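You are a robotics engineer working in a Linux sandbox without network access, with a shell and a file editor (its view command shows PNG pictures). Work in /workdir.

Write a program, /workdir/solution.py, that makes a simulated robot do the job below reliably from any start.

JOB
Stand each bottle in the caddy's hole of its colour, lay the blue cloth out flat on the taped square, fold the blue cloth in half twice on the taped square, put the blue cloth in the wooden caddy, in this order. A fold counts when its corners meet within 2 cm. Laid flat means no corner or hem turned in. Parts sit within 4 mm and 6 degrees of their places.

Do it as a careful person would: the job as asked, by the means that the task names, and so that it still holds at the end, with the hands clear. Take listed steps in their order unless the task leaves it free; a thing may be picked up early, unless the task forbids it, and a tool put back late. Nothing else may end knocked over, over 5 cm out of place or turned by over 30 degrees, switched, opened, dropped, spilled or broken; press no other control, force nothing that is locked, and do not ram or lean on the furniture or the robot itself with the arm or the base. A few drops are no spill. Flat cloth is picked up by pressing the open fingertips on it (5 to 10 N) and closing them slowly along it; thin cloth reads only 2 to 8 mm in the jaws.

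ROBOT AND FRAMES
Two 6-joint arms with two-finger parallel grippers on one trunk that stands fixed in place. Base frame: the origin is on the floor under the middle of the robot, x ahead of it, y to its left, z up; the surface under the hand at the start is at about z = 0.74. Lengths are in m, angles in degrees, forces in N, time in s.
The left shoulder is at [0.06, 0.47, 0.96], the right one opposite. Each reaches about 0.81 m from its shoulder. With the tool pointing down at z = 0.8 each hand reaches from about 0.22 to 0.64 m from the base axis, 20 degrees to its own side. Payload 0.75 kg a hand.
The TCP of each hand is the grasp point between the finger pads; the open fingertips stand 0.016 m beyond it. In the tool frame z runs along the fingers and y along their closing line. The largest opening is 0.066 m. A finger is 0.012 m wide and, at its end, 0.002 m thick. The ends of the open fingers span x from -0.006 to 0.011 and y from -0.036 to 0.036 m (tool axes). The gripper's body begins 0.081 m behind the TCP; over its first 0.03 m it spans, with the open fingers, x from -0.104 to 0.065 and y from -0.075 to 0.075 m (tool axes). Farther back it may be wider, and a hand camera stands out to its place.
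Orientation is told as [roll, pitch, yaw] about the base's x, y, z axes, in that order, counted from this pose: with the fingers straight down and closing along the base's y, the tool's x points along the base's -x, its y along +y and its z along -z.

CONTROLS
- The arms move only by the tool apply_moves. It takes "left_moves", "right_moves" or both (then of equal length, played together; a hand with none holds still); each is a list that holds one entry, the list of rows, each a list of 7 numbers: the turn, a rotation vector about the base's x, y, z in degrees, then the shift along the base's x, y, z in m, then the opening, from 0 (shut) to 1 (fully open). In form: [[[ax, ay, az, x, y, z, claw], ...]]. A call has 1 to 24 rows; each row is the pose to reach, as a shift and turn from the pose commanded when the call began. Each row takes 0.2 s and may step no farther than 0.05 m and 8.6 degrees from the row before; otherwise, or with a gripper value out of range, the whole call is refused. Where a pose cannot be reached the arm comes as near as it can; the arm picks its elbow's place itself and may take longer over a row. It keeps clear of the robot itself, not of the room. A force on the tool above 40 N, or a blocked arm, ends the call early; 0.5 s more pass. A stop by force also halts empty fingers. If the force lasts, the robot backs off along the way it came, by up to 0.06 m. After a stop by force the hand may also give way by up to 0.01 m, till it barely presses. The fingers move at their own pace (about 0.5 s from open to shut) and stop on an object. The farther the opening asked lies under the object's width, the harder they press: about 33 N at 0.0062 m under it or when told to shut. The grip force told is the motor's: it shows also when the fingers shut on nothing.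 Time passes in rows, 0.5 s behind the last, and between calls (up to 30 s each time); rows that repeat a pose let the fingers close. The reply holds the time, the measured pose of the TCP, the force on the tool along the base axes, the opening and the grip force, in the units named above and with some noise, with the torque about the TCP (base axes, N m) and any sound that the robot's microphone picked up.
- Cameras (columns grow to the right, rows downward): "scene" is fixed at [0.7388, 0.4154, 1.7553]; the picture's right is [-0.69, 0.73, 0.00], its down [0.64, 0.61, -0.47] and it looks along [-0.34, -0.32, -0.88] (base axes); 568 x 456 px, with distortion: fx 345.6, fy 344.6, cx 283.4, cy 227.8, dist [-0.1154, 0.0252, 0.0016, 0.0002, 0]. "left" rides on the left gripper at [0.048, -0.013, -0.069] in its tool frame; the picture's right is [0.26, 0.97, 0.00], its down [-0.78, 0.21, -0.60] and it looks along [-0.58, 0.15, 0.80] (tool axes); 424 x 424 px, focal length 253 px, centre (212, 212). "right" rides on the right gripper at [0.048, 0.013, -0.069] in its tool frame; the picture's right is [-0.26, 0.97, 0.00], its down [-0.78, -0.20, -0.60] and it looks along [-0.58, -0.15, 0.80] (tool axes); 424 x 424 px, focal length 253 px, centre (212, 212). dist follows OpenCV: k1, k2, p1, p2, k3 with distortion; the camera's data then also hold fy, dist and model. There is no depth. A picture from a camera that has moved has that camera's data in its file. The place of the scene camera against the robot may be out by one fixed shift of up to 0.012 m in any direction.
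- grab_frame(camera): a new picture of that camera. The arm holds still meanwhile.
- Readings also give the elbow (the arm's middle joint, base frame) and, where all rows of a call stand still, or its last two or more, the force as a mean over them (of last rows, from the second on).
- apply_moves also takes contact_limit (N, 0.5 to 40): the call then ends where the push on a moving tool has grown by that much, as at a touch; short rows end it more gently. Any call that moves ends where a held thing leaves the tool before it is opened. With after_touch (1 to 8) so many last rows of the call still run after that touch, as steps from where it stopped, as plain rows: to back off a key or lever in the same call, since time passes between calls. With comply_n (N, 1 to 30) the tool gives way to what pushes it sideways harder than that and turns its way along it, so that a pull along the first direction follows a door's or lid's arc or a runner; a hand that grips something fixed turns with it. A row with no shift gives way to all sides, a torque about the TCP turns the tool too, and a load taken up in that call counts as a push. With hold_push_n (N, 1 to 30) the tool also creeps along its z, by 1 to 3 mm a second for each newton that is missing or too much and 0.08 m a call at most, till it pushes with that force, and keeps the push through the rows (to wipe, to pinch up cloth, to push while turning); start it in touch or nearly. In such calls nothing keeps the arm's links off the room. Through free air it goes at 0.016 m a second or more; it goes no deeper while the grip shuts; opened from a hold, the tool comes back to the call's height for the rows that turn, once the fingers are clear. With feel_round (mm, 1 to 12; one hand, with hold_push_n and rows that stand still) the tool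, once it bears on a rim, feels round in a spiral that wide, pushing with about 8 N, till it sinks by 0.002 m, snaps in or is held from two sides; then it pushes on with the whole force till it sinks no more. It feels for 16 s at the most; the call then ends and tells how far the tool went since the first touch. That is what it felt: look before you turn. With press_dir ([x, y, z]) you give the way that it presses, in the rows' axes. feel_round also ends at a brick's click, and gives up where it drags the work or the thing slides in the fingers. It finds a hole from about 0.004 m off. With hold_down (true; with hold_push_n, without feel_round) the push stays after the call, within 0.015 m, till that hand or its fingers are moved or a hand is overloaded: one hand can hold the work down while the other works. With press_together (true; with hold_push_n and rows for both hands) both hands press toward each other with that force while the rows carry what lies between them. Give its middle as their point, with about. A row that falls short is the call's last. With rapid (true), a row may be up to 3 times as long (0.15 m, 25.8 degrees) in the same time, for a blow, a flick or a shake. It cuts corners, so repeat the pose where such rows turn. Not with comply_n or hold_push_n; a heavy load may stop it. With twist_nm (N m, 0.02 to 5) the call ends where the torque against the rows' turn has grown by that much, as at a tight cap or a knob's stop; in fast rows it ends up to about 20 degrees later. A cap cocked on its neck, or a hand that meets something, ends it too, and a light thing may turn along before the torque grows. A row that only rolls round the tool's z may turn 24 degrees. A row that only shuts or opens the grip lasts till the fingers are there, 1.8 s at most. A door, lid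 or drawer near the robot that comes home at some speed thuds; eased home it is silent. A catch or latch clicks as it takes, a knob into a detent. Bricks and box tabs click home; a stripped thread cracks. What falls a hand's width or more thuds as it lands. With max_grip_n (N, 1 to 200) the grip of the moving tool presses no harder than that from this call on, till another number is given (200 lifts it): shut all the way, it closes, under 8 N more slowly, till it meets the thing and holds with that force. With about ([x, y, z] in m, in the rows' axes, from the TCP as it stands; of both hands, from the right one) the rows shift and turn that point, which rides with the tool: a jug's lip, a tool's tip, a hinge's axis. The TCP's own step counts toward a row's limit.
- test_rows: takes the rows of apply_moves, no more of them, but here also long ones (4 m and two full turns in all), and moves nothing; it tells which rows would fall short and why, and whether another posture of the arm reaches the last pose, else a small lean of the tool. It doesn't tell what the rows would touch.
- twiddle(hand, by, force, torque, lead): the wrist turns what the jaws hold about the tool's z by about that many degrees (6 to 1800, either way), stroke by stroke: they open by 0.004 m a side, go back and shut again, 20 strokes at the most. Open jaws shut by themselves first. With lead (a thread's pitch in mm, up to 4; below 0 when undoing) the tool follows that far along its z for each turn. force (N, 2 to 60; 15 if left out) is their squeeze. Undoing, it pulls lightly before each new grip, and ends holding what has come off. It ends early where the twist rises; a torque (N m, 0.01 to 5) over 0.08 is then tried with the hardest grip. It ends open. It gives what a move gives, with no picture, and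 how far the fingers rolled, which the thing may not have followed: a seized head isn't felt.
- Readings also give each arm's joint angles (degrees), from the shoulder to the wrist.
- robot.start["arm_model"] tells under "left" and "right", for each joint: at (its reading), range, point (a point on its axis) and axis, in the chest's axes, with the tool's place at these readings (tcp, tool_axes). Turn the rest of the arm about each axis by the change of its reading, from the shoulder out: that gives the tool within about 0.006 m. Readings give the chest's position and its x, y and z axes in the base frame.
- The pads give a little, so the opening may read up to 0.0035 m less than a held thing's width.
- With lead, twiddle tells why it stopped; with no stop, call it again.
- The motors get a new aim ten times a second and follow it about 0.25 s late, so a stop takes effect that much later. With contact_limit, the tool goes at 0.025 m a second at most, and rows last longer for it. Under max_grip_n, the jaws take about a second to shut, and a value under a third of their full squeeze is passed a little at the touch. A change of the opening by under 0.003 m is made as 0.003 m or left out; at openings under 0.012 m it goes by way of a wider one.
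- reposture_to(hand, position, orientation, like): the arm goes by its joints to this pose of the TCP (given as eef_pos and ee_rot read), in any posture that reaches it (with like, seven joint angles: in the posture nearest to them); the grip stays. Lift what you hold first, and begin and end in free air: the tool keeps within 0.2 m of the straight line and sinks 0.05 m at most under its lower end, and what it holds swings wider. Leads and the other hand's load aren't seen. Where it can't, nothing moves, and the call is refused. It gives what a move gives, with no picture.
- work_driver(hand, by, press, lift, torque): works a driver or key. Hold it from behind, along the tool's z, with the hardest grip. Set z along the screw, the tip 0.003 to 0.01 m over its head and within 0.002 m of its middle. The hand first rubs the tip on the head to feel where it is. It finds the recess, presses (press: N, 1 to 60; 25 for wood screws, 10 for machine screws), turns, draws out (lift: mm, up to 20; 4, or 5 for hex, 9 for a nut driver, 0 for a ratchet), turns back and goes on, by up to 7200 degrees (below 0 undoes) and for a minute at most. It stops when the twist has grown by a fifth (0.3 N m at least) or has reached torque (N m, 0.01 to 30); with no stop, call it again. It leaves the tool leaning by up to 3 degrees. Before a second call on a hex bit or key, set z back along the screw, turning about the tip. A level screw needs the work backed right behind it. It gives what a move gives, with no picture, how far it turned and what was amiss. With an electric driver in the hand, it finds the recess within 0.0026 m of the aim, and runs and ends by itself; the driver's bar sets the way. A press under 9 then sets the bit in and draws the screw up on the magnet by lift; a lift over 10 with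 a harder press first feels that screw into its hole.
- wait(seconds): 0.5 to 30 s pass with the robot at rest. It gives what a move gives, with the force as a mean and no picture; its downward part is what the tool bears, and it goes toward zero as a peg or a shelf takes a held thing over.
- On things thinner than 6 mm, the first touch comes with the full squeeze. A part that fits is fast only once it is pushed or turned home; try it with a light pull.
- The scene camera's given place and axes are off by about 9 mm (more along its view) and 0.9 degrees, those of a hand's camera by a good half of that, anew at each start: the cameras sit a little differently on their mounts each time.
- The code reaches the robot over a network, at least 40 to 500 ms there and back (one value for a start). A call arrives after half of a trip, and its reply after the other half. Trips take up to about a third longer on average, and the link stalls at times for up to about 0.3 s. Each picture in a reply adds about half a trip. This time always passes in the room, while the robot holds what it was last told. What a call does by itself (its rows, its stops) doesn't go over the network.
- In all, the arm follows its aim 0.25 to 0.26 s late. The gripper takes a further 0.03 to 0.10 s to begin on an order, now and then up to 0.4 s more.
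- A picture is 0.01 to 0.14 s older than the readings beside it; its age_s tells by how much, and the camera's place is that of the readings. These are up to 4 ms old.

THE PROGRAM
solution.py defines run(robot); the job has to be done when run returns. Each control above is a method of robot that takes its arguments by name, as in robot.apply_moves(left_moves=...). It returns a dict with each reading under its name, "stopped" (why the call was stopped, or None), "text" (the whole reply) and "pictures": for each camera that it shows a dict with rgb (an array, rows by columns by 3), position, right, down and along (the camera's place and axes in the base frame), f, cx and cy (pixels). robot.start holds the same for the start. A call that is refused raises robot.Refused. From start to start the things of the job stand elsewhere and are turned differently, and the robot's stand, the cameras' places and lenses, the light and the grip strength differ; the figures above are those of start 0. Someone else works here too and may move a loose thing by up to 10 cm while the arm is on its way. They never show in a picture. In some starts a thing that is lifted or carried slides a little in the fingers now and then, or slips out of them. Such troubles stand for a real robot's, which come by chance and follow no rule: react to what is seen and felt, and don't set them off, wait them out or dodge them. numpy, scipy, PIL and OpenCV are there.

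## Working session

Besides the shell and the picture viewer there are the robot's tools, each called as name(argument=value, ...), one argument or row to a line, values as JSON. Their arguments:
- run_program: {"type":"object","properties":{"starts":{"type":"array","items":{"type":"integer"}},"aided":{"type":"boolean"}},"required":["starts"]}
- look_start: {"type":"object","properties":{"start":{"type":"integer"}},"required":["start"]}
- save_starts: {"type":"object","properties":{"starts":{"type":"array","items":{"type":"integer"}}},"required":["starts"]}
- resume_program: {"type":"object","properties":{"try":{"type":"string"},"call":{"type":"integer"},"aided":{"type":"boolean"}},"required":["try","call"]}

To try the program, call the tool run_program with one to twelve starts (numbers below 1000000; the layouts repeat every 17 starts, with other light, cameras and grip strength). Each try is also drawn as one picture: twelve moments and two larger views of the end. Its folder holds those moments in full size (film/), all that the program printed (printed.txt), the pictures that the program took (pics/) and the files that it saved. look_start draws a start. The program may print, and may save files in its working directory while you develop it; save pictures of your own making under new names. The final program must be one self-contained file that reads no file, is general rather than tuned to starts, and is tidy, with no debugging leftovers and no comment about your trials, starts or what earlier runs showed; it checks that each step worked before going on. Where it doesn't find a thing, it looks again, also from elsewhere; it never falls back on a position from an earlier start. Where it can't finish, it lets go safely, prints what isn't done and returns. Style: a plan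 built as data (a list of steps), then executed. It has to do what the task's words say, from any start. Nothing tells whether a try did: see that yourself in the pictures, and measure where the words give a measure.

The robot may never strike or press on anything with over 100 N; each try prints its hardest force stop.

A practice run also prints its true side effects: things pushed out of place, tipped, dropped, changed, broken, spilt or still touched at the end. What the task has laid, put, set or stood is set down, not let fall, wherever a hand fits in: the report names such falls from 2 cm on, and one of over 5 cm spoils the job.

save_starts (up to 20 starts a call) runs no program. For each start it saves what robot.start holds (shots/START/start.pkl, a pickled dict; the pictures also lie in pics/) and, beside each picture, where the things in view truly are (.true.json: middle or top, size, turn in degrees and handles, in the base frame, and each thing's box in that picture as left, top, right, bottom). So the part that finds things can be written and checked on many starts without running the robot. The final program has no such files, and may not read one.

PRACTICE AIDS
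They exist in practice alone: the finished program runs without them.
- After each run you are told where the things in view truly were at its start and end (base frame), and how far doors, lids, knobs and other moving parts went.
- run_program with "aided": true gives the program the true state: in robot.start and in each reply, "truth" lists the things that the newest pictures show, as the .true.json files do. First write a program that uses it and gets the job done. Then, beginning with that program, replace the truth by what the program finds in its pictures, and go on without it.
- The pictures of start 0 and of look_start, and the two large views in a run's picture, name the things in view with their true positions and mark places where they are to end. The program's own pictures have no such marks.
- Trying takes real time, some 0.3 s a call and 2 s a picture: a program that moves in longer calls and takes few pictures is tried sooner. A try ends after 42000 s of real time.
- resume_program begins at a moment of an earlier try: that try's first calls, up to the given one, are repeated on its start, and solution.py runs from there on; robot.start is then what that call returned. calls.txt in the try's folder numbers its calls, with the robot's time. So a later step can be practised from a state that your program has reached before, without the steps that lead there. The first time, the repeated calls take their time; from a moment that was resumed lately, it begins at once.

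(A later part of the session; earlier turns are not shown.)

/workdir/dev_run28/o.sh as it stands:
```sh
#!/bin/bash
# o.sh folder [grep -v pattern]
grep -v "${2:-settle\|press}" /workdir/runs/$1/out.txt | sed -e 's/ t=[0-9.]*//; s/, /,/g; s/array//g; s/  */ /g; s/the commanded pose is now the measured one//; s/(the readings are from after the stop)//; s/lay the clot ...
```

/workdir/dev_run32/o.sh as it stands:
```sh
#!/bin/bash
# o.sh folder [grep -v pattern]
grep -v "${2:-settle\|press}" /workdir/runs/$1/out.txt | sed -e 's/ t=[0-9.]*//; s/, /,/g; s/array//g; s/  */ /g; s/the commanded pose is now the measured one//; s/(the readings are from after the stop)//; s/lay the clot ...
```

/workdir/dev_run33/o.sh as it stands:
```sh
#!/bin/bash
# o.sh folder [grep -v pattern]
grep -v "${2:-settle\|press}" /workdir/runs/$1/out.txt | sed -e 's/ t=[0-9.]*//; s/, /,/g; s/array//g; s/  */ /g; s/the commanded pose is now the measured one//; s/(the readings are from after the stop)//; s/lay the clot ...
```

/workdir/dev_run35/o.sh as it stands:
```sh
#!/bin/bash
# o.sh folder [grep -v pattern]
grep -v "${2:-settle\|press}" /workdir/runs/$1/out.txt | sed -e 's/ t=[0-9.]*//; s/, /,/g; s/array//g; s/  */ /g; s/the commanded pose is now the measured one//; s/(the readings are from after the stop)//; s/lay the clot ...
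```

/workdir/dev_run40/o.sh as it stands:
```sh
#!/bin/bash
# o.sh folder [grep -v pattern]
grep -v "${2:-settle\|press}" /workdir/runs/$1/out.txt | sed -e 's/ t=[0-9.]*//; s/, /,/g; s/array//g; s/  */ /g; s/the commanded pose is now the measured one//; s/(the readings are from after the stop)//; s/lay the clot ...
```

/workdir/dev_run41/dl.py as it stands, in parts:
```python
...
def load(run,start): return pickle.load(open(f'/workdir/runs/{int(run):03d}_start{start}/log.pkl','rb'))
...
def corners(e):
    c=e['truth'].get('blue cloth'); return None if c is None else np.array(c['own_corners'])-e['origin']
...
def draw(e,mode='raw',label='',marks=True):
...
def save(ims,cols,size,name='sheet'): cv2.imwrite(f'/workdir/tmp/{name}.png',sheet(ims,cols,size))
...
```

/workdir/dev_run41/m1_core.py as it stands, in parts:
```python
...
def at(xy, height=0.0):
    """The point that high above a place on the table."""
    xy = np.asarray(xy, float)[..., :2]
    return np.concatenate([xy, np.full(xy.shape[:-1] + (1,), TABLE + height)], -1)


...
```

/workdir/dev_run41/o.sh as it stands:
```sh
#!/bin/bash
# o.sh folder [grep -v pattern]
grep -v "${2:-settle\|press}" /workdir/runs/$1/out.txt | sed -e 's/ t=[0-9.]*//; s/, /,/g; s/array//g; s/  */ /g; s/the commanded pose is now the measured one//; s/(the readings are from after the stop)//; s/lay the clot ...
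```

```bash
cd /workdir/dev; for s in 88 89 91 92 93 94 95 99; do echo == $s; ./o.sh 041_start$s | awk '/SURVEY/{sv=$0} /STOW/{print sv; p=1} p&&/shut|hang|set |END|reshut/{print} /END/{p=0}' | cut -c1-170; done
```

```text
== 88
[258] SURVEY open 0.27 [[-98,78,5],[-100,76,4],[-98,76,3],[-84,79,1]] area 0.25 [[133,139],-4,[4,8,7,5]]
[276] shut right lean 16 op 10.5 grip 16.1 off [-0.6 -1.7 2.1] slid [-19. 1.5] F 13.4 5.9
[281] hang [[114,-141,1],[102,-114,4],[101,-116,3],[106,-130,1]] [30,28,14,2,17,15]
[282] set [[116,-292,8],[97,-261,10],[98,-262,8],[104,-276,6]] [36,35,20,2,17,15] tilt [[16.0,29.0]]
[288] END [[116,-291,9],[97,-261,10],[98,-263,8],[104,-276,6]] [36,33,19,3,17,14] (([0.146,0.139]),([0.01 ,0.013,0.014,0.008]))
[625] SURVEY open 0.26 [[-97,78,3],[-102,71,10],[-91,70,30],[-74,82,1]] area 0.24 [[139,131],-9,[12,9,10,10]]
[640] shut right lean 16 op 9.5 grip 13.4 off [0.2 2.3 2.4] slid [-18.7 -1.9] F 12.3 4.7
[644] hang [[116,-148,1],[111,-142,5],[117,-149,13],[114,-167,1]] [9,12,19,12,25,22]
[645] set [[115,-297,12],[108,-293,17],[116,-307,24],[101,-283,6]] [9,16,21,18,16,34] tilt [[16.0,29.0]]
[651] END [[115,-300,12],[107,-295,18],[112,-309,30],[101,-286,6]] [11,20,21,19,16,35] (([0.131,0.143]),([0.005,0.015,0.014,0.013]))
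== 89
[475] SURVEY open 0.27 [[-97,75,9],[-83,75,9],[-89,74,1],[-94,73,7]] area 0.25 [[134,139],-6,[5,8,6,7]]
[489] shut right lean 16 op 10.1 grip 14.9 off [0.1 0.6 2.6] slid [-18. -0.4] F 9.9 3.8
[494] hang [[107,-120,9],[108,-138,8],[107,-128,1],[105,-123,7]] [18,11,4,12,15,8]
[495] set [[106,-269,15],[116,-295,10],[108,-276,6],[105,-270,13]] [28,12,2,21,27,10] tilt [[17.0,29.0]]
[501] END [[106,-269,15],[116,-295,10],[108,-276,6],[105,-270,13]] [28,12,2,21,27,10] (([0.142,0.133]),([0.007,0.007,0.008,0.006]))
== 91
[449] SURVEY open 0.27 [[-113,71,1],[-94,79,14],[-104,80,17],[-96,77,4]] area 0.26 [[147,134],-4,[9,12,14,14]]
[467] shut right lean 24 op 9.9 grip 15.6 off [1.5 0.3 4.3] slid [-19.7 -1.1] F 8.5 4.5
[472] hang [[118,-117,1],[127,-133,10],[132,-134,15],[122,-134,1]] [20,26,17,7,10,17]
[473] set [[112,-281,10],[122,-297,19],[127,-302,24],[115,-288,10]] [21,29,8,9,15,23] tilt [[24.0,27.0]]
[479] END [[112,-280,10],[122,-296,19],[127,-300,24],[115,-288,9]] [21,29,9,8,15,23] (([0.142,0.141]),([0.012,0.017,0.014,0.004]))
== 92
[504] SURVEY open 0.27 [[-100,76,4],[-85,76,7],[-88,83,3],[-93,82,4]] area 0.26 [[135,140],-5,[5,8,9,8]]
[521] shut right lean 16 op 6.2 grip 16.9 off [2.7 0.7 2.2] slid [-21.9 0.2] F 9.3 4.0
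[526] hang [[109,-127,4],[109,-141,6],[116,-139,1],[114,-134,3]] [14,14,9,9,9,6]
[527] set [[109,-278,10],[107,-288,12],[115,-286,8],[114,-282,9]] [10,10,6,9,10,4] tilt [[16.0,29.0]]
[533] END [[110,-278,10],[107,-288,12],[115,-286,8],[114,-282,9]] [11,10,6,9,10,4] (([0.139,0.129]),([0.006,0.005,0.005,0.002]))
== 93
[420] SURVEY open 0.28 [[-102,70,12],[-93,78,1],[-101,76,4],[-110,66,10]] area 0.26 [[143,136],-5,[6,10,11,9]]
[435] reshut [0.0115]
[436] reshut [0.0113]
[437] shut right lean 16 op 10.8 grip 14.5 off [ 0.5 -0.2 1.6] slid [-19.9 1.5] F 10.4 -0.6
[442] hang [[120,-139,13],[109,-122,1],[105,-114,3],[94,-108,14]] [24,31,40,9,24,17]
[443] set [[119,-312,11],[104,-283,6],[102,-280,9],[88,-278,25]] [33,36,48,5,25,21] tilt [[16.0,29.0]]
[449] END [[119,-313,11],[104,-285,6],[102,-281,9],[88,-278,25]] [32,36,49,5,26,21] (([0.142,0.145]),([0.007,0.016,0.017,0.01 ]))
== 94
[605] SURVEY open 0.27 [[-87,76,1],[-99,69,7],[-100,73,3],[-97,77,3]] area 0.25 [[142,132],-8,[4,8,8,8]]
[623] shut right lean 16 op 4.5 grip 18.4 off [-0.3 -2.7 2.7] slid [-17. 3.4] F 12.9 4.8
[628] hang [[110,-123,1],[101,-110,5],[106,-109,3],[110,-112,3]] [16,15,11,5,9,5]
[629] set [[112,-281,6],[101,-272,14],[106,-272,9],[111,-273,8]] [16,11,8,7,12,5] tilt [[16.0,29.0]]
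[635] END [[112,-281,6],[101,-273,13],[106,-272,9],[111,-273,8]] [15,11,8,6,11,5] (([0.131,0.138]),([0.005,0.004,0.005,0.003]))
== 95
[485] SURVEY open 0.27 [[-98,68,10],[-95,73,3],[-107,72,4],[-108,59,8]] area 0.25 [[146,129],-5,[8,8,7,4]]
[502] reshut [0.0118]
[503] reshut [0.0115]
[504] shut right lean 16 op 10.4 grip 14.7 off [ 0.7 -0.2 2.5] slid [-22. 0.] F 9.5 -1.2
[509] hang [[117,-135,4],[101,-112,1],[99,-101,4],[86,-101,9]] [28,38,46,12,20,14]
[510] set [[118,-301,9],[96,-272,11],[94,-263,17],[82,-265,21]] [36,46,52,11,19,13] tilt [[17.0,29.0]]
[516] END [[118,-301,9],[96,-272,11],[94,-264,17],[82,-265,21]] [36,45,52,10,19,13] (([0.145,0.148]),([0.01 ,0.016,0.022,0.012]))
== 99
[489] SURVEY open 0.28 [[-102,72,5],[-97,75,1],[-81,85,2],[-89,75,15]] area 0.25 [[146,135],-12,[12,7,10,15]]
[506] reshut [0.0112]
[507] reshut [0.0112]
[508] reshut [0.011]
[508] shut right lean 8 op 11.0 grip 18.4 off [1.7 1.4 2. ] slid [-23.1 1.7] F 10.8 -1.9
[512] hang [[87,-99,5],[90,-102,1],[104,-115,1],[94,-121,13]] [6,24,24,19,23,17]
[513] set [[87,-261,10],[91,-261,6],[105,-275,6],[104,-289,19]] [6,23,34,20,33,19] tilt [[8.0,30.0]]
[519] END [[87,-261,10],[91,-261,6],[104,-275,6],[104,-288,19]] [6,22,33,19,33,18] (([0.129,0.152]),([0.008,0.006,0.013,0.012]))
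```

```bash
cd /workdir/dev; sed -n 1,60p t40.py; python3 t40.py 41:88:corner,up,hangr,end,corner2 6 300 2>&1 | tail -3
```

```text
from dl import *
# t40.py run:start:n,n ... cols size  -> raw pictures
ims=[]
for a in sys.argv[1:-2]:
    r,s,ns=a.split(':'); L=load(r,s)
    for n in ns.split(','):
        for e in L:
            if str(e['n'])==n or e['tag']==n:
                im=draw(e,'raw',f'{r}/{s}'); ims.append(cv2.resize(im,None,fx=2,fy=2,interpolation=cv2.INTER_CUBIC))
save(ims,int(sys.argv[-2]),int(sys.argv[-1]))
```

```bash
cd /workdir/dev; python3 - <<'E'
from dl import *
for s in (88,93,95,94):
    print(s,[(e['n'],e['tag']) for e in load(41,s) if e['tag'] in('hover','up','hangr','corner','open','shut','hang','end')][-22:])
E
```

```text
88 [(516, 'hover'), (517, 'hover'), (530, 'up'), (531, 'up'), (543, 'hover'), (544, 'hover'), (555, 'up'), (556, 'up'), (581, 'hover'), (582, 'hover'), (592, 'up'), (593, 'up'), (603, 'hover'), (610, 'up'), (613, 'open'), (616, 'shut'), (619, 'hang'), (627, 'corner'), (634, 'hover'), (642, 'up'), (644, 'hangr'), (651, 'end')]
93 [(362, 'up'), (363, 'up'), (377, 'hover'), (378, 'hover'), (385, 'up'), (386, 'up'), (396, 'hover'), (406, 'up'), (408, 'open'), (411, 'shut'), (414, 'hang'), (422, 'corner'), (429, 'hover'), (439, 'up'), (442, 'hangr'), (449, 'end'), (472, 'up'), (481, 'hover'), (496, 'hover'), (509, 'hover'), (522, 'hover'), (530, 'up')]
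95 [(516, 'end'), (529, 'end'), (551, 'up'), (560, 'hover'), (567, 'up'), (573, 'hover'), (580, 'up'), (595, 'hover'), (596, 'hover'), (612, 'hover'), (613, 'hover'), (624, 'up'), (625, 'up'), (641, 'hover'), (642, 'hover'), (652, 'up'), (653, 'up'), (663, 'hover'), (670, 'up'), (672, 'open'), (675, 'shut'), (678, 'hang')]
94 [(475, 'hover'), (482, 'up'), (488, 'hover'), (496, 'up'), (513, 'hover'), (521, 'up'), (527, 'hover'), (535, 'up'), (563, 'hover'), (564, 'hover'), (571, 'up'), (572, 'up'), (582, 'hover'), (591, 'up'), (593, 'open'), (596, 'shut'), (599, 'hang'), (607, 'corner'), (614, 'hover'), (625, 'up'), (628, 'hangr'), (635, 'end')]
```

```bash
cd /workdir/dev; python3 t40.py 41:93:408,411,414,419,422,429,439,442 41:94:593,596,599,604,607,614,625,628 4 450
```

```text
(no output)
```

View /workdir/tmp/sheet.png

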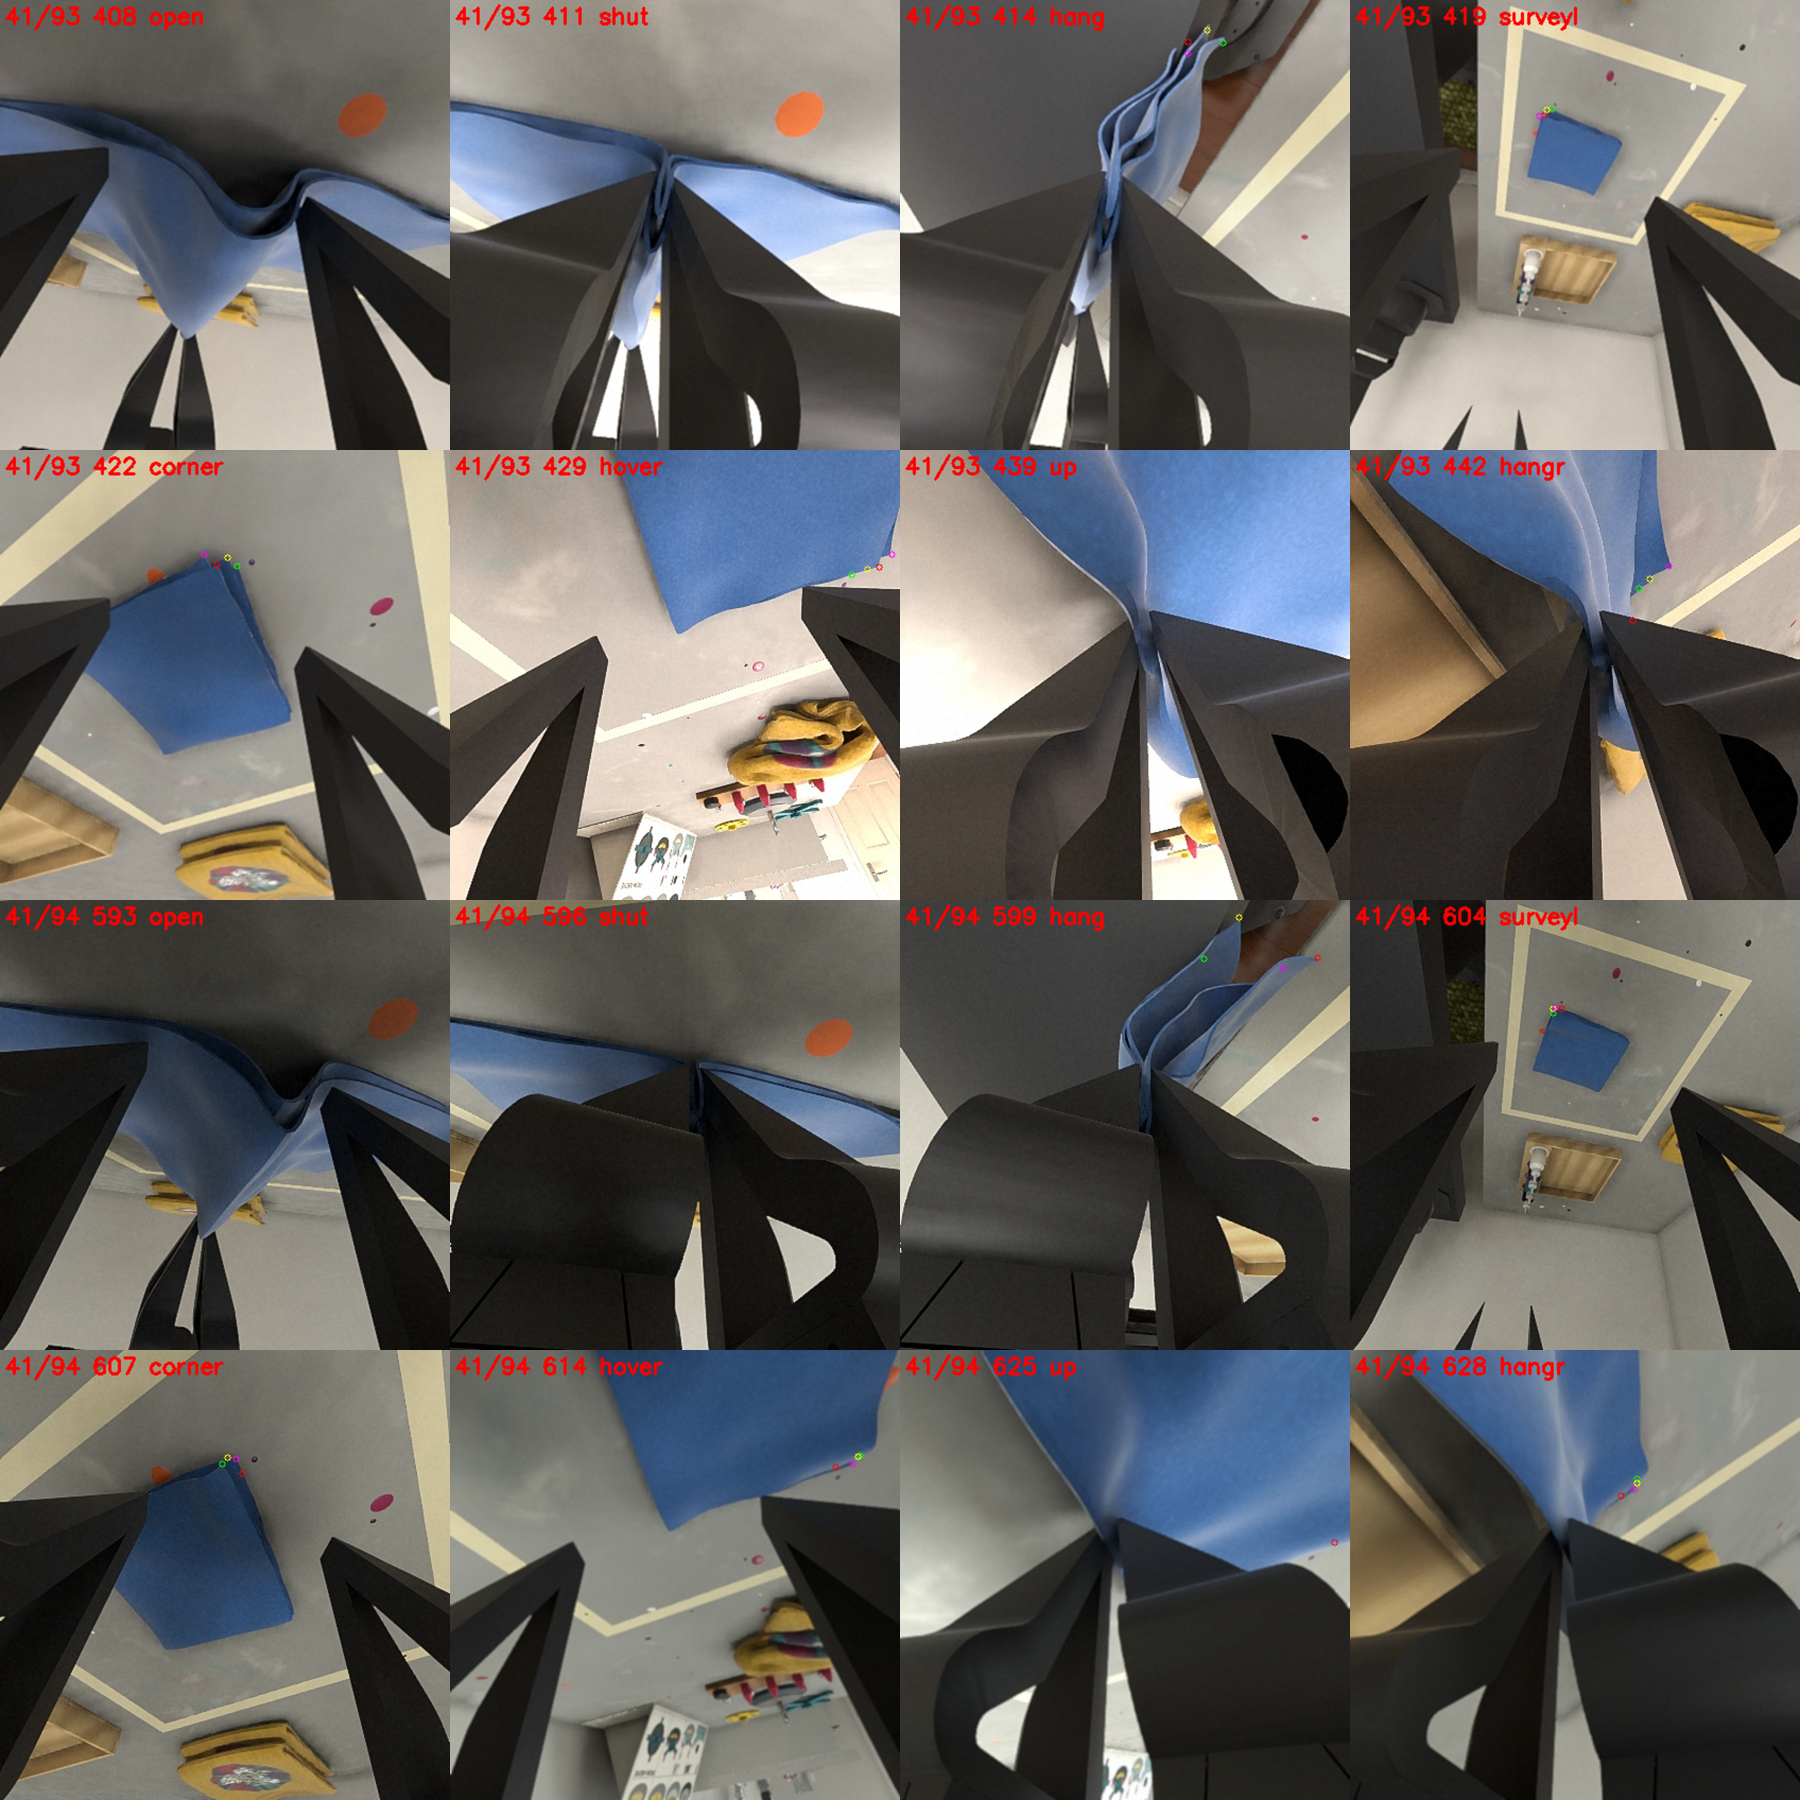

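```bash
cd /workdir/dev; cat > t88.py <<'E'
"""stows: bite, reading, change"""
import sys,re,glob,ast
import numpy as np
from scipy.spatial.distance import pdist
def C_of(x): return np.array(ast.literal_eval(re.search(r'\[\[.*?\]\]',x)[0]))
rows=[]
for run in sys.argv[1:]:
  for f in sorted(glob.glob(f'/workdir/runs/{int(run):03d}_start*/out.txt')):
    L=[re.sub(r'^\[(\d+) t=[\d.]+\] +',r'\1 ',l.strip()) for l in open(f)]
    for i,l in enumerate(L):
        if not re.match(r'\d+ STOW',l): continue
        before=[x for x in L[:i] if ' SURVEY' in x][-1]
        j=next((j for j in range(i+1,len(L)) if re.match(r'\d+ (END|MISHAP|SURVEY)',L[j])),None)
        if j is None: continue
        seg=L[i:j]; get=lambda k: next((x for x in seg if ' ' in x and x.split(' ',1)[1].startswith(k)),'')
        try: C0=C_of(before); C1=C_of(L[j])
        except Exception: C1=C0*np.nan
        rows.append((get('bite').split()[2:3],re.findall(r'op ([\d.]+)',get('shut')),re.findall(r'lean (\d+)',get('shut')),re.findall(r'off (\[.*?\])',get('shut')),re.findall(r'slid (\[.*?\])',get('shut')),re.findall(r'F ([\d.]+)',get('shut')),round(pdist(C0).max()),np.round(pdist(C1).max()),np.round(np.abs(pdist(C1)-pdist(C0)).max()),run,re.findall(r'start(\d+)',f)[0],l.split()[0]))
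for r in sorted(rows,key=lambda r:(r[0],float((r[1] or [0])[0]))): print(*[x[0] if isinstance(x,list) and x else x for x in r])
E
python3 t88.py 26 28 33 34 35 41
```

```text
[] 2.0 16 [-0.3  0.8  3.8] [-22.8  -1.7] 12.2 36 43.0 29.0 28 40 297
[] 3.9 16 [ 1.2 -0.   2. ] [-13.2  -1.5] 8.7 26 30.0 12.0 28 46 329
[] 4.1 24 [-0.2  0.1  3.4] [-19.8  -2.3] 11.4 55 38.0 17.0 33 55 516
[] 4.4 16 [-0.8  0.5  2. ] [-18.4  -2.6] 10.2 21 30.0 10.0 28 41 520
[] 4.6 16 [1.  2.3 2.6] [-20.9  -4.7] 12.0 26 24.0 17.0 33 61 341
[] 5.8 24 [-0.4  0.7] [-1.   0.2] [] 15 11.0 6.0 26 32 354
[] 5.9 16 [1.1 0.5] [-2.5  0.7] [] 20 45.0 29.0 26 25 418
[] 6.8 16 [1.8 0.5] [-0.8  0.8] [] 20 200.0 191.0 26 31 337
[] 7.0 16 [0.4 0.7 2.6] [-18.   -0.8] 9.2 29 21.0 9.0 28 38 390
[] 7.6 24 [-0.4 -0.5  3.1] [-20.4  -1.5] 9.4 26 20.0 6.0 33 53 302
[] 7.7 24 [ 0.  -0.4  3.5] [-21.2  -3.6] 8.9 10 11.0 8.0 33 55 243
[] 8.0 16 [ 0.  -1.   3.3] [-12.   -1.6] 12.0 14 14.0 1.0 28 44 304
[] 8.8 16 [-0.6 -1.2  2.9] [-21.8   1.5] 10.7 26 32.0 6.0 33 59 401
[] 9.1 16 [0.8 1.  3.4] [-20.8  -2.4] 9.4 21 17.0 7.0 28 39 320
[] 10.8 16 [1.6 1.1 2.3] [-20.8  -4.1] 10.3 26 31.0 6.0 33 56 439
[] 10.9 24 [0.1 1.  2.8] [-12.4  -2.2] 11.7 27 41.0 14.0 28 46 524
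[] 11.8 16 [ 0.6 -0.7  2. ] [-10.8  -0.8] 13.0 16 17.0 11.0 28 42 229
0.034 4.2 24 [2.4 0.9 4.2] [-21.   -6.5] 10.3 20 21.0 6.0 35 85 451
0.034 4.5 16 [-0.3 -2.7  2.7] [-17.    3.4] 12.9 15 15.0 2.0 41 94 605
0.034 4.7 16 [2.4 0.5 2. ] [-20.3  -2.6] 12.4 14 nan nan 35 77 807
0.034 5.0 24 [0.7 0.3 3.6] [-19.7   1.4] 10.0 30 38.0 15.0 34 66 386
0.034 5.1 16 [-0.2  0.7  3. ] [-21.  -2.] 9.4 14 18.0 7.0 35 80 606
0.034 6.2 16 [-2.5 -1.3  3.2] [-17.7   1.6] 9.0 28 29.0 5.0 35 83 865
0.034 6.2 16 [2.7 0.7 2.2] [-21.9   0.2] 9.3 15 11.0 5.0 41 92 504
0.034 8.7 16 [ 0.1 -1.4  3.5] [-18.9   0.1] 8.9 23 7.0 17.0 34 67 357
0.034 9.5 16 [1.6 0.6 2.3] [-17.7  -1.8] 11.3 19 15.0 5.0 35 82 636
0.034 9.5 16 [0.2 2.3 2.4] [-18.7  -1.9] 12.3 36 35.0 15.0 41 88 625
0.034 9.9 24 [1.5 0.3 4.3] [-19.7  -1.1] 8.5 24 29.0 10.0 41 91 449
0.034 10.1 16 [1.1 0.7 2.4] [-20.8  -3.9] 10.5 33 30.0 13.0 35 78 844
0.034 10.1 16 [0.1 0.6 2.6] [-18.   -0.4] 9.9 14 28.0 16.0 41 89 475
0.034 10.4 16 [ 0.7 -0.2  2.5] [-22.   0.] 9.5 20 52.0 39.0 41 95 485
0.034 10.5 16 [-0.6 -1.7  2.1] [-19.    1.5] 13.4 17 36.0 33.0 41 88 258
0.034 10.8 16 [ 0.5 -0.2  1.6] [-19.9   1.5] 10.4 23 49.0 40.0 41 93 420
0.034 11.0 8 [-0.5 -2.4  2. ] [-20.3  11.1] 11.4 24 41.0 27.0 35 77 844
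0.034 11.0 8 [1.7 1.4 2. ] [-23.1   1.7] 10.8 25 33.0 17.0 41 99 489
0.034 12.6 24 [-1.8 -1.4  3.8] [-20.7  -0.8] 13.1 11 34.0 28.0 35 87 752
```

```bash
cd /workdir/dev; for a in 88:413 88:600 94:271 98:288 99:456 95:358 97:568 95:660 94:381; do s=${a%:*}; n=${a#*:}; echo == $a; ./o.sh 041_start$s | awk -v n="[$n]" '/SURVEY/{sv=$0} /CORNERS/{c=$0} $1==n&&/FOLD 2/{print c; print sv; p=1} p&&/ arch|hang|set /{print} p&&/ set /{p=0}' | cut -c1-140; done
```

```text
== 88:413
[391] CORNERS (3,3,-2,2) (12,12,4,1) (6,6,0,1) (1,1,-4,1)
[413] SURVEY open 0.52 [[-164,-127,9],[-64,129,4],[-64,127,3],[-162,-127,1]] area 0.49 [[128,277],-22,[7,7,4,4]]
[431] arch 4.4 17.9 3.4 [[-135,-99,8],[-57,91,4],[-57,90,2],[-133,-100,1]] [205,205,7,2,206,205]
[434] hang 4.2 3.4 [[-257,86,87],[-239,73,74],[-242,83,71],[-257,68,72]] [26,22,23,11,19,21]
[435] set [[-99,77,6],[-58,74,2],[-100,78,1],[-103,70,2]] [41,5,9,42,45,9] tilt [[-23.0,-24.0],[-24.0,12.0]]
== 88:600
[579] CORNERS (0,0,-6,1) (10,10,1,1) (8,8,3,1) (9,7,4,11)
[600] SURVEY open 0.5 [[-59,129,1],[-164,-123,6],[-163,-127,9],[-59,119,12]] area 0.47 [[127,277],-21,[7,7,13,10]]
[616] arch 4.8 18.2 3.2 [[-69,72,1],[-124,-99,6],[-123,-101,8],[-64,66,12]] [180,181,13,3,176,177]
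[619] hang 4.8 3.2 [[-256,85,85],[-257,73,81],[-288,50,95],[-243,75,102]] [13,48,24,41,25,52]
[620] set [[-94,78,3],[-100,71,9],[-91,74,26],[-73,82,1]] [11,24,21,19,30,32] tilt [[-23.0,-24.0],[-24.0,12.0]]
== 94:271
[250] CORNERS (4,4,0,5) (8,8,3,2) (6,6,3,5) (4,4,0,3)
[271] SURVEY open 0.53 [[-56,129,1],[-165,-119,2],[-166,-123,8],[-57,126,5]] area 0.49 [[128,278],-24,[8,8,4,7]]
[286] arch 4.2 15.0 3.3 [[-65,75,1],[-125,-94,2],[-125,-96,9],[-64,77,4]] [179,181,4,7,182,184]
[289] hang 4.2 3.3 [[-229,74,85],[-249,73,79],[-257,82,91],[-225,72,93]] [21,30,9,17,28,34]
[290] set [[-91,78,1],[-99,70,2],[-97,74,9],[-79,58,1]] [11,11,23,8,23,25] tilt [[-23.0,-24.0],[-24.0,12.0]]
== 98:288
[270] CORNERS (4,4,1,1) (5,5,-1,1) (4,4,1,5) (8,8,9,12)
[288] SURVEY open 0.52 [[-62,126,1],[-163,-126,1],[-162,-127,3],[-56,118,15]] area 0.49 [[130,275],-22,[8,7,6,9]]
[303] arch 5.0 16.0 3.2 [[-65,88,1],[-125,-107,1],[-126,-101,2],[-60,78,15]] [204,199,18,6,197,191]
[306] hang 4.7 2.9 [[-238,73,69],[-224,37,68],[-255,77,82],[-219,73,81]] [39,22,22,53,39,36]
[307] set [[-97,74,6],[-108,53,8],[-99,69,6],[-90,78,1]] [24,5,9,18,32,14] tilt [[-24.0,-16.0],[-24.0,12.0]]
== 99:456
[435] CORNERS (4,4,-1,8) (7,7,3,1) (3,3,1,10) (4,4,-2,1)
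[456] SURVEY open 0.53 [[-161,-126,1],[-61,123,1],[-59,130,2],[-159,-119,10]] area 0.49 [[127,277],-22,[8,4,4,3]]
[471] arch 4.0 17.8 3.2 [[-121,-98,1],[-52,85,1],[-55,87,3],[-121,-86,10]] [196,196,15,4,185,185]
[474] hang 4.0 3.2 [[-217,52,75],[-210,68,81],[-212,84,91],[-267,74,99]] [18,36,60,19,60,56]
[475] set [[-98,72,7],[-93,75,3],[-78,84,5],[-85,74,17]] [7,23,17,18,16,17] tilt [[-23.0,-24.0],[-24.0,12.0]]
== 95:358
[337] CORNERS (5,5,2,2) (8,8,3,1) (5,5,0,1) (4,4,-1,1)
[358] SURVEY open 0.52 [[-162,-125,4],[-62,122,2],[-57,128,1],[-164,-123,1]] area 0.49 [[129,277],-23,[8,5,3,7]]
[373] arch 4.1 17.7 3.3 [[-120,-105,4],[-62,72,3],[-55,81,2],[-123,-106,1]] [186,197,4,11,188,199]
[376] hang 4.1 3.0 [[-258,89,96],[-249,75,89],[-249,79,75],[-252,68,75]] [18,25,30,15,16,11]
[377] set [[-96,74,9],[-86,78,3],[-102,74,1],[-105,67,2]] [12,10,13,17,22,8] tilt [[-23.0,-24.0],[-24.0,12.0]]
== 97:568
[550] CORNERS (3,3,-1,1) (7,7,5,8) (7,7,2,1) (2,2,-2,3)
[568] SURVEY open 0.52 [[-66,120,1],[-67,115,5],[-161,-120,5],[-161,-116,1]] area 0.49 [[138,258],-22,[7,7,4,6]]
[583] arch 8.2 15.2 3.2 [[-59,78,1],[-67,67,5],[-121,-107,5],[-120,-107,1]] [14,195,195,182,182,4]
[586] hang 8.4 2.9 [[-230,-16,1],[-239,68,78],[-249,66,71],[-234,-28,7]] [114,109,14,12,120,115]
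[587] set [[-158,-27,1],[-54,56,10],[-104,60,1],[-157,-24,2]] [133,102,3,51,131,99] tilt [[-24.0,-16.0],[-23.0,14.0]]
== 95:660
[639] CORNERS (4,4,-1,1) (4,4,0,1) (5,5,2,6) (5,5,2,7)
[660] SURVEY open 0.52 [[-163,-118,1],[-159,-118,3],[-65,119,11],[-69,115,1]] area 0.49 [[139,257],-22,[8,4,3,7]]
[675] arch 2.2 16.8 3.3 [[-116,-110,1],[-114,-105,3],[-46,89,10],[-50,87,1]] [6,211,208,206,202,10]
[678] hang 2.6 3.3 [[-245,-24,-2],[-249,64,80],[-233,58,63],[-218,-18,9]] [120,105,30,24,113,94]
[679] set [[-157,-11,1],[-101,52,5],[-100,52,4],[-146,-36,5]] [84,85,28,1,99,99] tilt [[-23.0,-24.0],[-24.0,12.0]]
== 94:381
[360] CORNERS (3,2,-1,4) (6,6,2,2) (3,2,-2,4) (7,7,2,1)
[381] SURVEY open 0.51 [[-64,123,1],[-97,-116,2],[-155,-138,5],[-64,122,3]] area 0.47 [[128,277],-20,[12,19,4,7]]
[396] arch 4.2 17.0 3.6 [[-70,64,1],[-66,-86,1],[-123,-98,4],[-70,68,3]] [150,170,4,58,154,174]
[399] hang 3.9 3.6 [[-239,83,88],[-236,45,80],[-256,82,92],[-235,66,97]] [39,17,20,44,27,27]
[400] set [[-91,73,5],[-96,36,3],[-96,77,8],[-30,39,1]] [37,7,70,41,66,76] tilt [[-23.0,-24.0],[-24.0,12.0]]
```

```bash
cd /workdir/dev; cat > t89.py <<'E'
from dl import *
# t89.py run start:n,... tags cols size : pictures with those tags after call n
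run=sys.argv[1]; ims=[]
for a in sys.argv[2].split(','):
    s,n=a.split(':'); L=[e for e in load(run,s) if e['n']>=int(n)]
    for tag in sys.argv[3].split(','):
        e=next((e for e in L if e['tag']==tag),None)
        if e is not None: ims.append(cv2.resize(draw(e,'raw',f'{run}/{s}'),None,fx=2,fy=2,interpolation=cv2.INTER_CUBIC))
save(ims,int(sys.argv[-2]),int(sys.argv[-1]))
E
python3 t89.py 41 88:413,88:600,94:271,98:288,97:568,95:660 open,shut,hang 6 330
```

```text
(no output)
```

View /workdir/tmp/sheet.png

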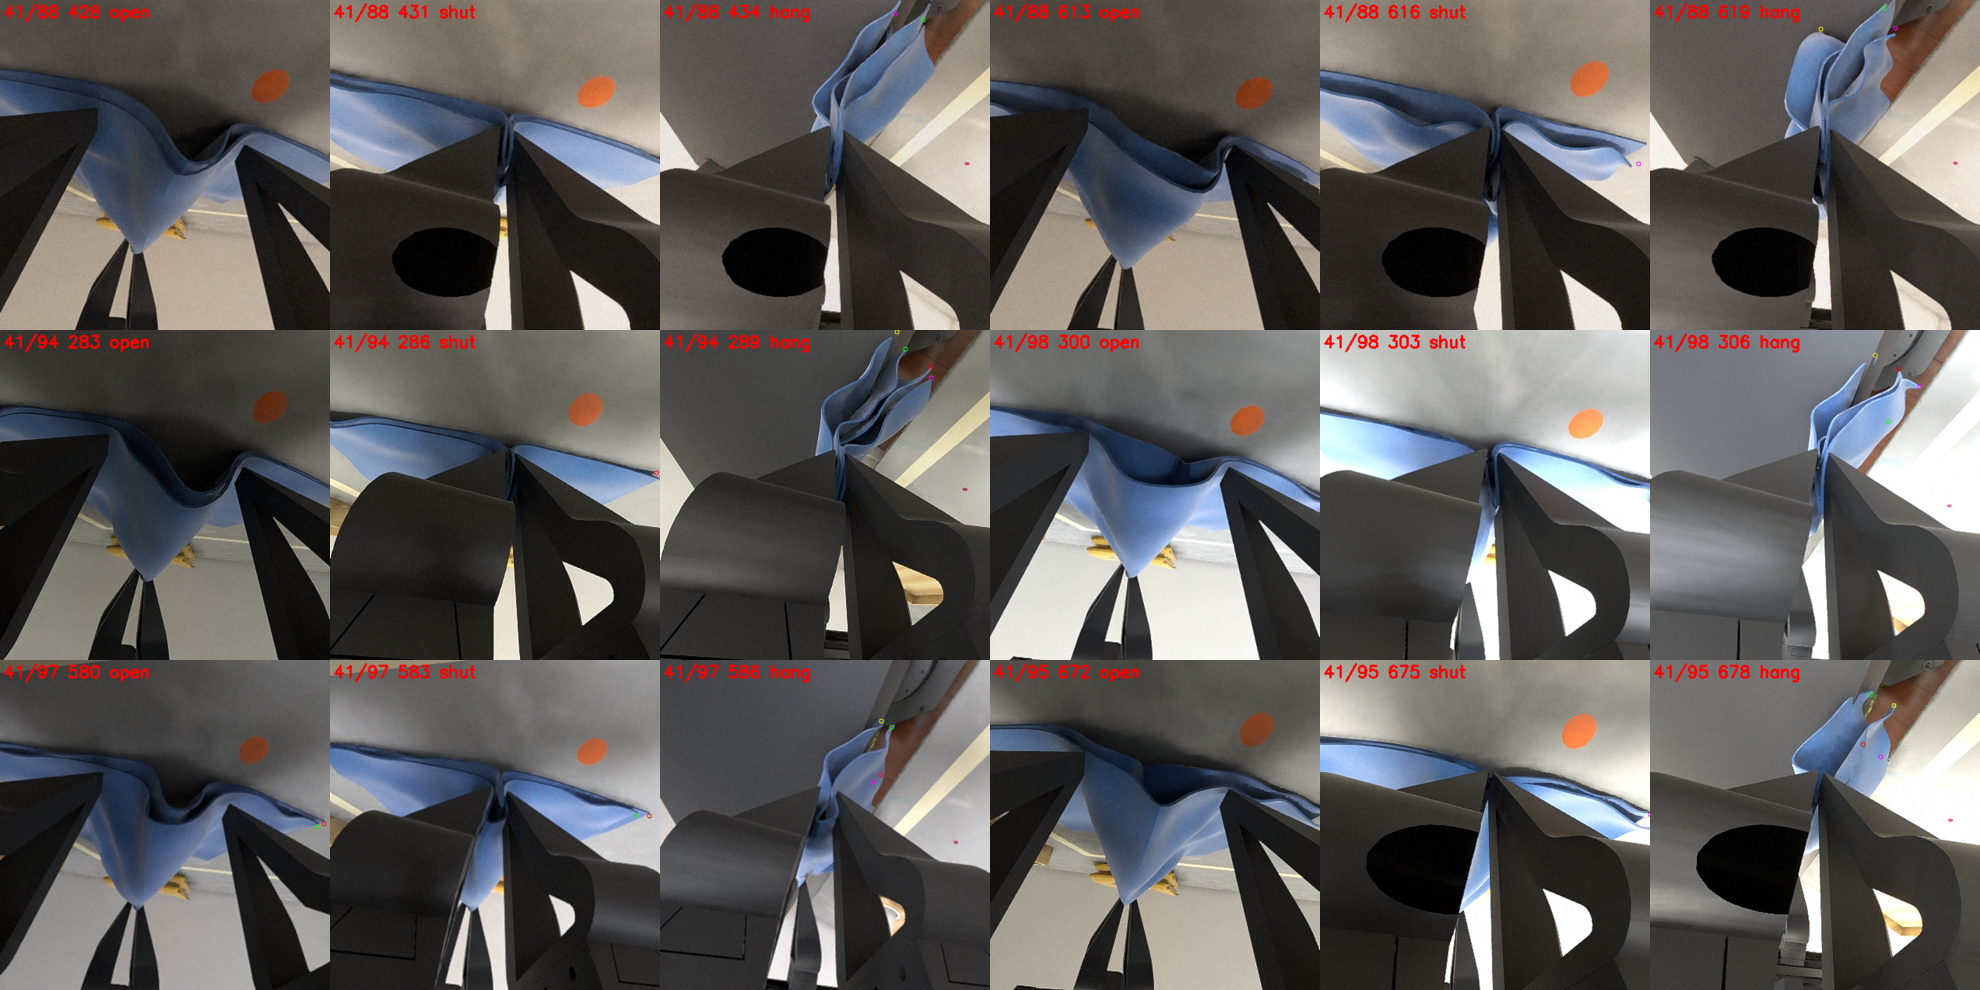

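```bash
cd /workdir/dev; cat > t90.py <<'E'
from dl import *
from scipy.spatial.distance import pdist
for s,n in ((88,258),(93,420),(95,485),(89,475),(99,489),(91,449),(92,504),(94,605)):
    L=[e for e in load(41,s) if e['n']>=n]
    C0=corners(next(e for e in L if e['tag']=='hover'))
    o=np.argsort(C0[:,2]); print(s)
    for tag in ('hover','up','hangr','end'):
        e=next(e for e in L if e['tag']==tag); C=corners(e)[o]; p,R,op=e['hands']['right']
        print('   ',tag,np.round((C-at([0,0]))*1000).astype(int).tolist(),'tips',np.round((p-at([0,0]))*1000).astype(int).tolist(),'d',np.round(np.linalg.norm(C-p,axis=1)*1000).astype(int).tolist(),round(op*1000,1),round(pdist(C).max()*1000))
E
python3 t90.py | sed 's/, /,/g'; python3 t89.py 41 88:258,95:485,89:475,99:489,92:504,94:605 hover,up,hangr 6 330
```

```text
88
    hover [[-84,79,1],[-98,76,3],[-100,76,4],[-98,78,5]] tips [15,1,86] d [152,159,160,159] 65.9 17
    up [[-96,74,1],[-111,70,3],[-113,71,4],[-104,72,6]] tips [-7,0,16] d [117,126,128,121] 10.1 18
    hangr [[106,-130,1],[101,-116,3],[102,-114,4],[114,-141,1]] tips [44,-197,73] d [116,121,122,115] 10.3 30
    end [[104,-276,6],[98,-263,8],[97,-261,10],[116,-291,9]] tips [45,-408,260] d [292,295,294,286] 65.9 36
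93
    hover [[-93,78,1],[-101,76,4],[-110,66,10],[-102,70,12]] tips [15,-3,84] d [159,162,161,156] 64.7 23
    up [[-99,73,1],[-107,70,4],[-113,59,14],[-93,73,9]] tips [-5,0,17] d [121,125,124,115] 3.6 25
    hangr [[109,-122,1],[105,-114,3],[94,-108,14],[120,-139,13]] tips [44,-197,71] d [121,123,116,111] 3.4 40
    end [[104,-285,6],[102,-281,9],[88,-278,25],[119,-313,11]] tips [46,-409,260] d [289,287,272,277] 66.0 49
95
    hover [[-95,73,3],[-107,72,4],[-108,59,8],[-98,68,10]] tips [18,-7,85] d [161,169,162,157] 64.8 20
    up [[-100,72,3],[-112,71,4],[-114,58,8],[-101,67,8]] tips [-7,-7,19] d [123,132,126,120] 10.0 20
    hangr [[101,-112,1],[99,-101,4],[86,-101,9],[117,-135,4]] tips [46,-194,73] d [123,128,120,116] 10.7 46
    end [[96,-272,11],[94,-264,17],[82,-265,21],[118,-301,9]] tips [46,-409,257] d [286,284,278,280] 65.9 52
89
    hover [[-89,74,1],[-94,73,7],[-83,75,9],[-97,75,9]] tips [14,-6,87] d [156,155,148,157] 66.0 14
    up [[-97,69,1],[-102,68,7],[-91,69,9],[-105,70,9]] tips [-7,-7,16] d [119,122,114,125] 10.1 14
    hangr [[107,-128,1],[105,-123,7],[108,-138,8],[107,-120,9]] tips [45,-197,72] d [117,116,108,118] 9.7 18
    end [[108,-276,6],[105,-270,13],[116,-295,10],[106,-269,15]] tips [45,-408,256] d [290,286,280,285] 66.0 28
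99
    hover [[-97,75,1],[-81,85,2],[-102,72,5],[-89,75,15]] tips [15,-9,84] d [163,157,163,150] 66.0 25
    up [[-121,56,2],[-106,69,1],[-123,53,6],[-110,55,15]] tips [-7,-5,16] d [130,124,130,119] 11.0 24
    hangr [[90,-102,1],[104,-115,1],[87,-99,5],[94,-121,13]] tips [44,-197,70] d [126,123,125,107] 10.6 24
    end [[91,-261,6],[104,-275,6],[87,-261,10],[104,-288,19]] tips [47,-407,258] d [295,290,291,273] 65.6 33
91
    hover [[-113,71,1],[-96,77,4],[-94,79,14],[-104,80,17]] tips [17,6,85] d [168,156,150,157] 66.0 24
    up [[-106,78,1],[-89,83,3],[-87,87,13],[-89,92,17]] tips [-4,4,20] d [127,117,117,122] 3.7 27
    hangr [[118,-117,1],[122,-134,1],[127,-133,10],[132,-134,15]] tips [45,-197,70] d [129,122,121,121] 4.1 26
    end [[112,-280,10],[115,-288,9],[122,-296,19],[127,-300,24]] tips [49,-407,258] d [286,284,274,269] 66.0 29
92
    hover [[-88,83,3],[-100,76,4],[-93,82,4],[-85,76,7]] tips [13,3,84] d [153,157,155,145] 66.0 15
    up [[-98,77,3],[-109,70,4],[-103,75,4],[-94,70,7]] tips [-6,2,21] d [120,125,123,112] 4.4 15
    hangr [[116,-139,1],[109,-127,4],[114,-134,3],[109,-141,6]] tips [41,-197,71] d [118,118,118,109] 4.2 14
    end [[115,-286,8],[110,-278,10],[114,-282,9],[107,-288,12]] tips [47,-406,258] d [285,286,286,279] 63.7 11
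94
    hover [[-87,76,1],[-100,73,3],[-97,77,3],[-99,69,7]] tips [20,-4,86] d [158,165,165,160] 66.0 15
    up [[-99,76,1],[-112,74,3],[-110,78,3],[-112,69,8]] tips [-3,-3,15] d [125,134,135,131] 4.5 16
    hangr [[110,-123,1],[106,-109,3],[110,-112,3],[101,-110,5]] tips [43,-196,71] d [121,127,127,123] 4.2 16
    end [[112,-281,6],[106,-272,9],[111,-273,8],[101,-273,13]] tips [45,-408,256] d [289,289,290,284] 66.0 15
```

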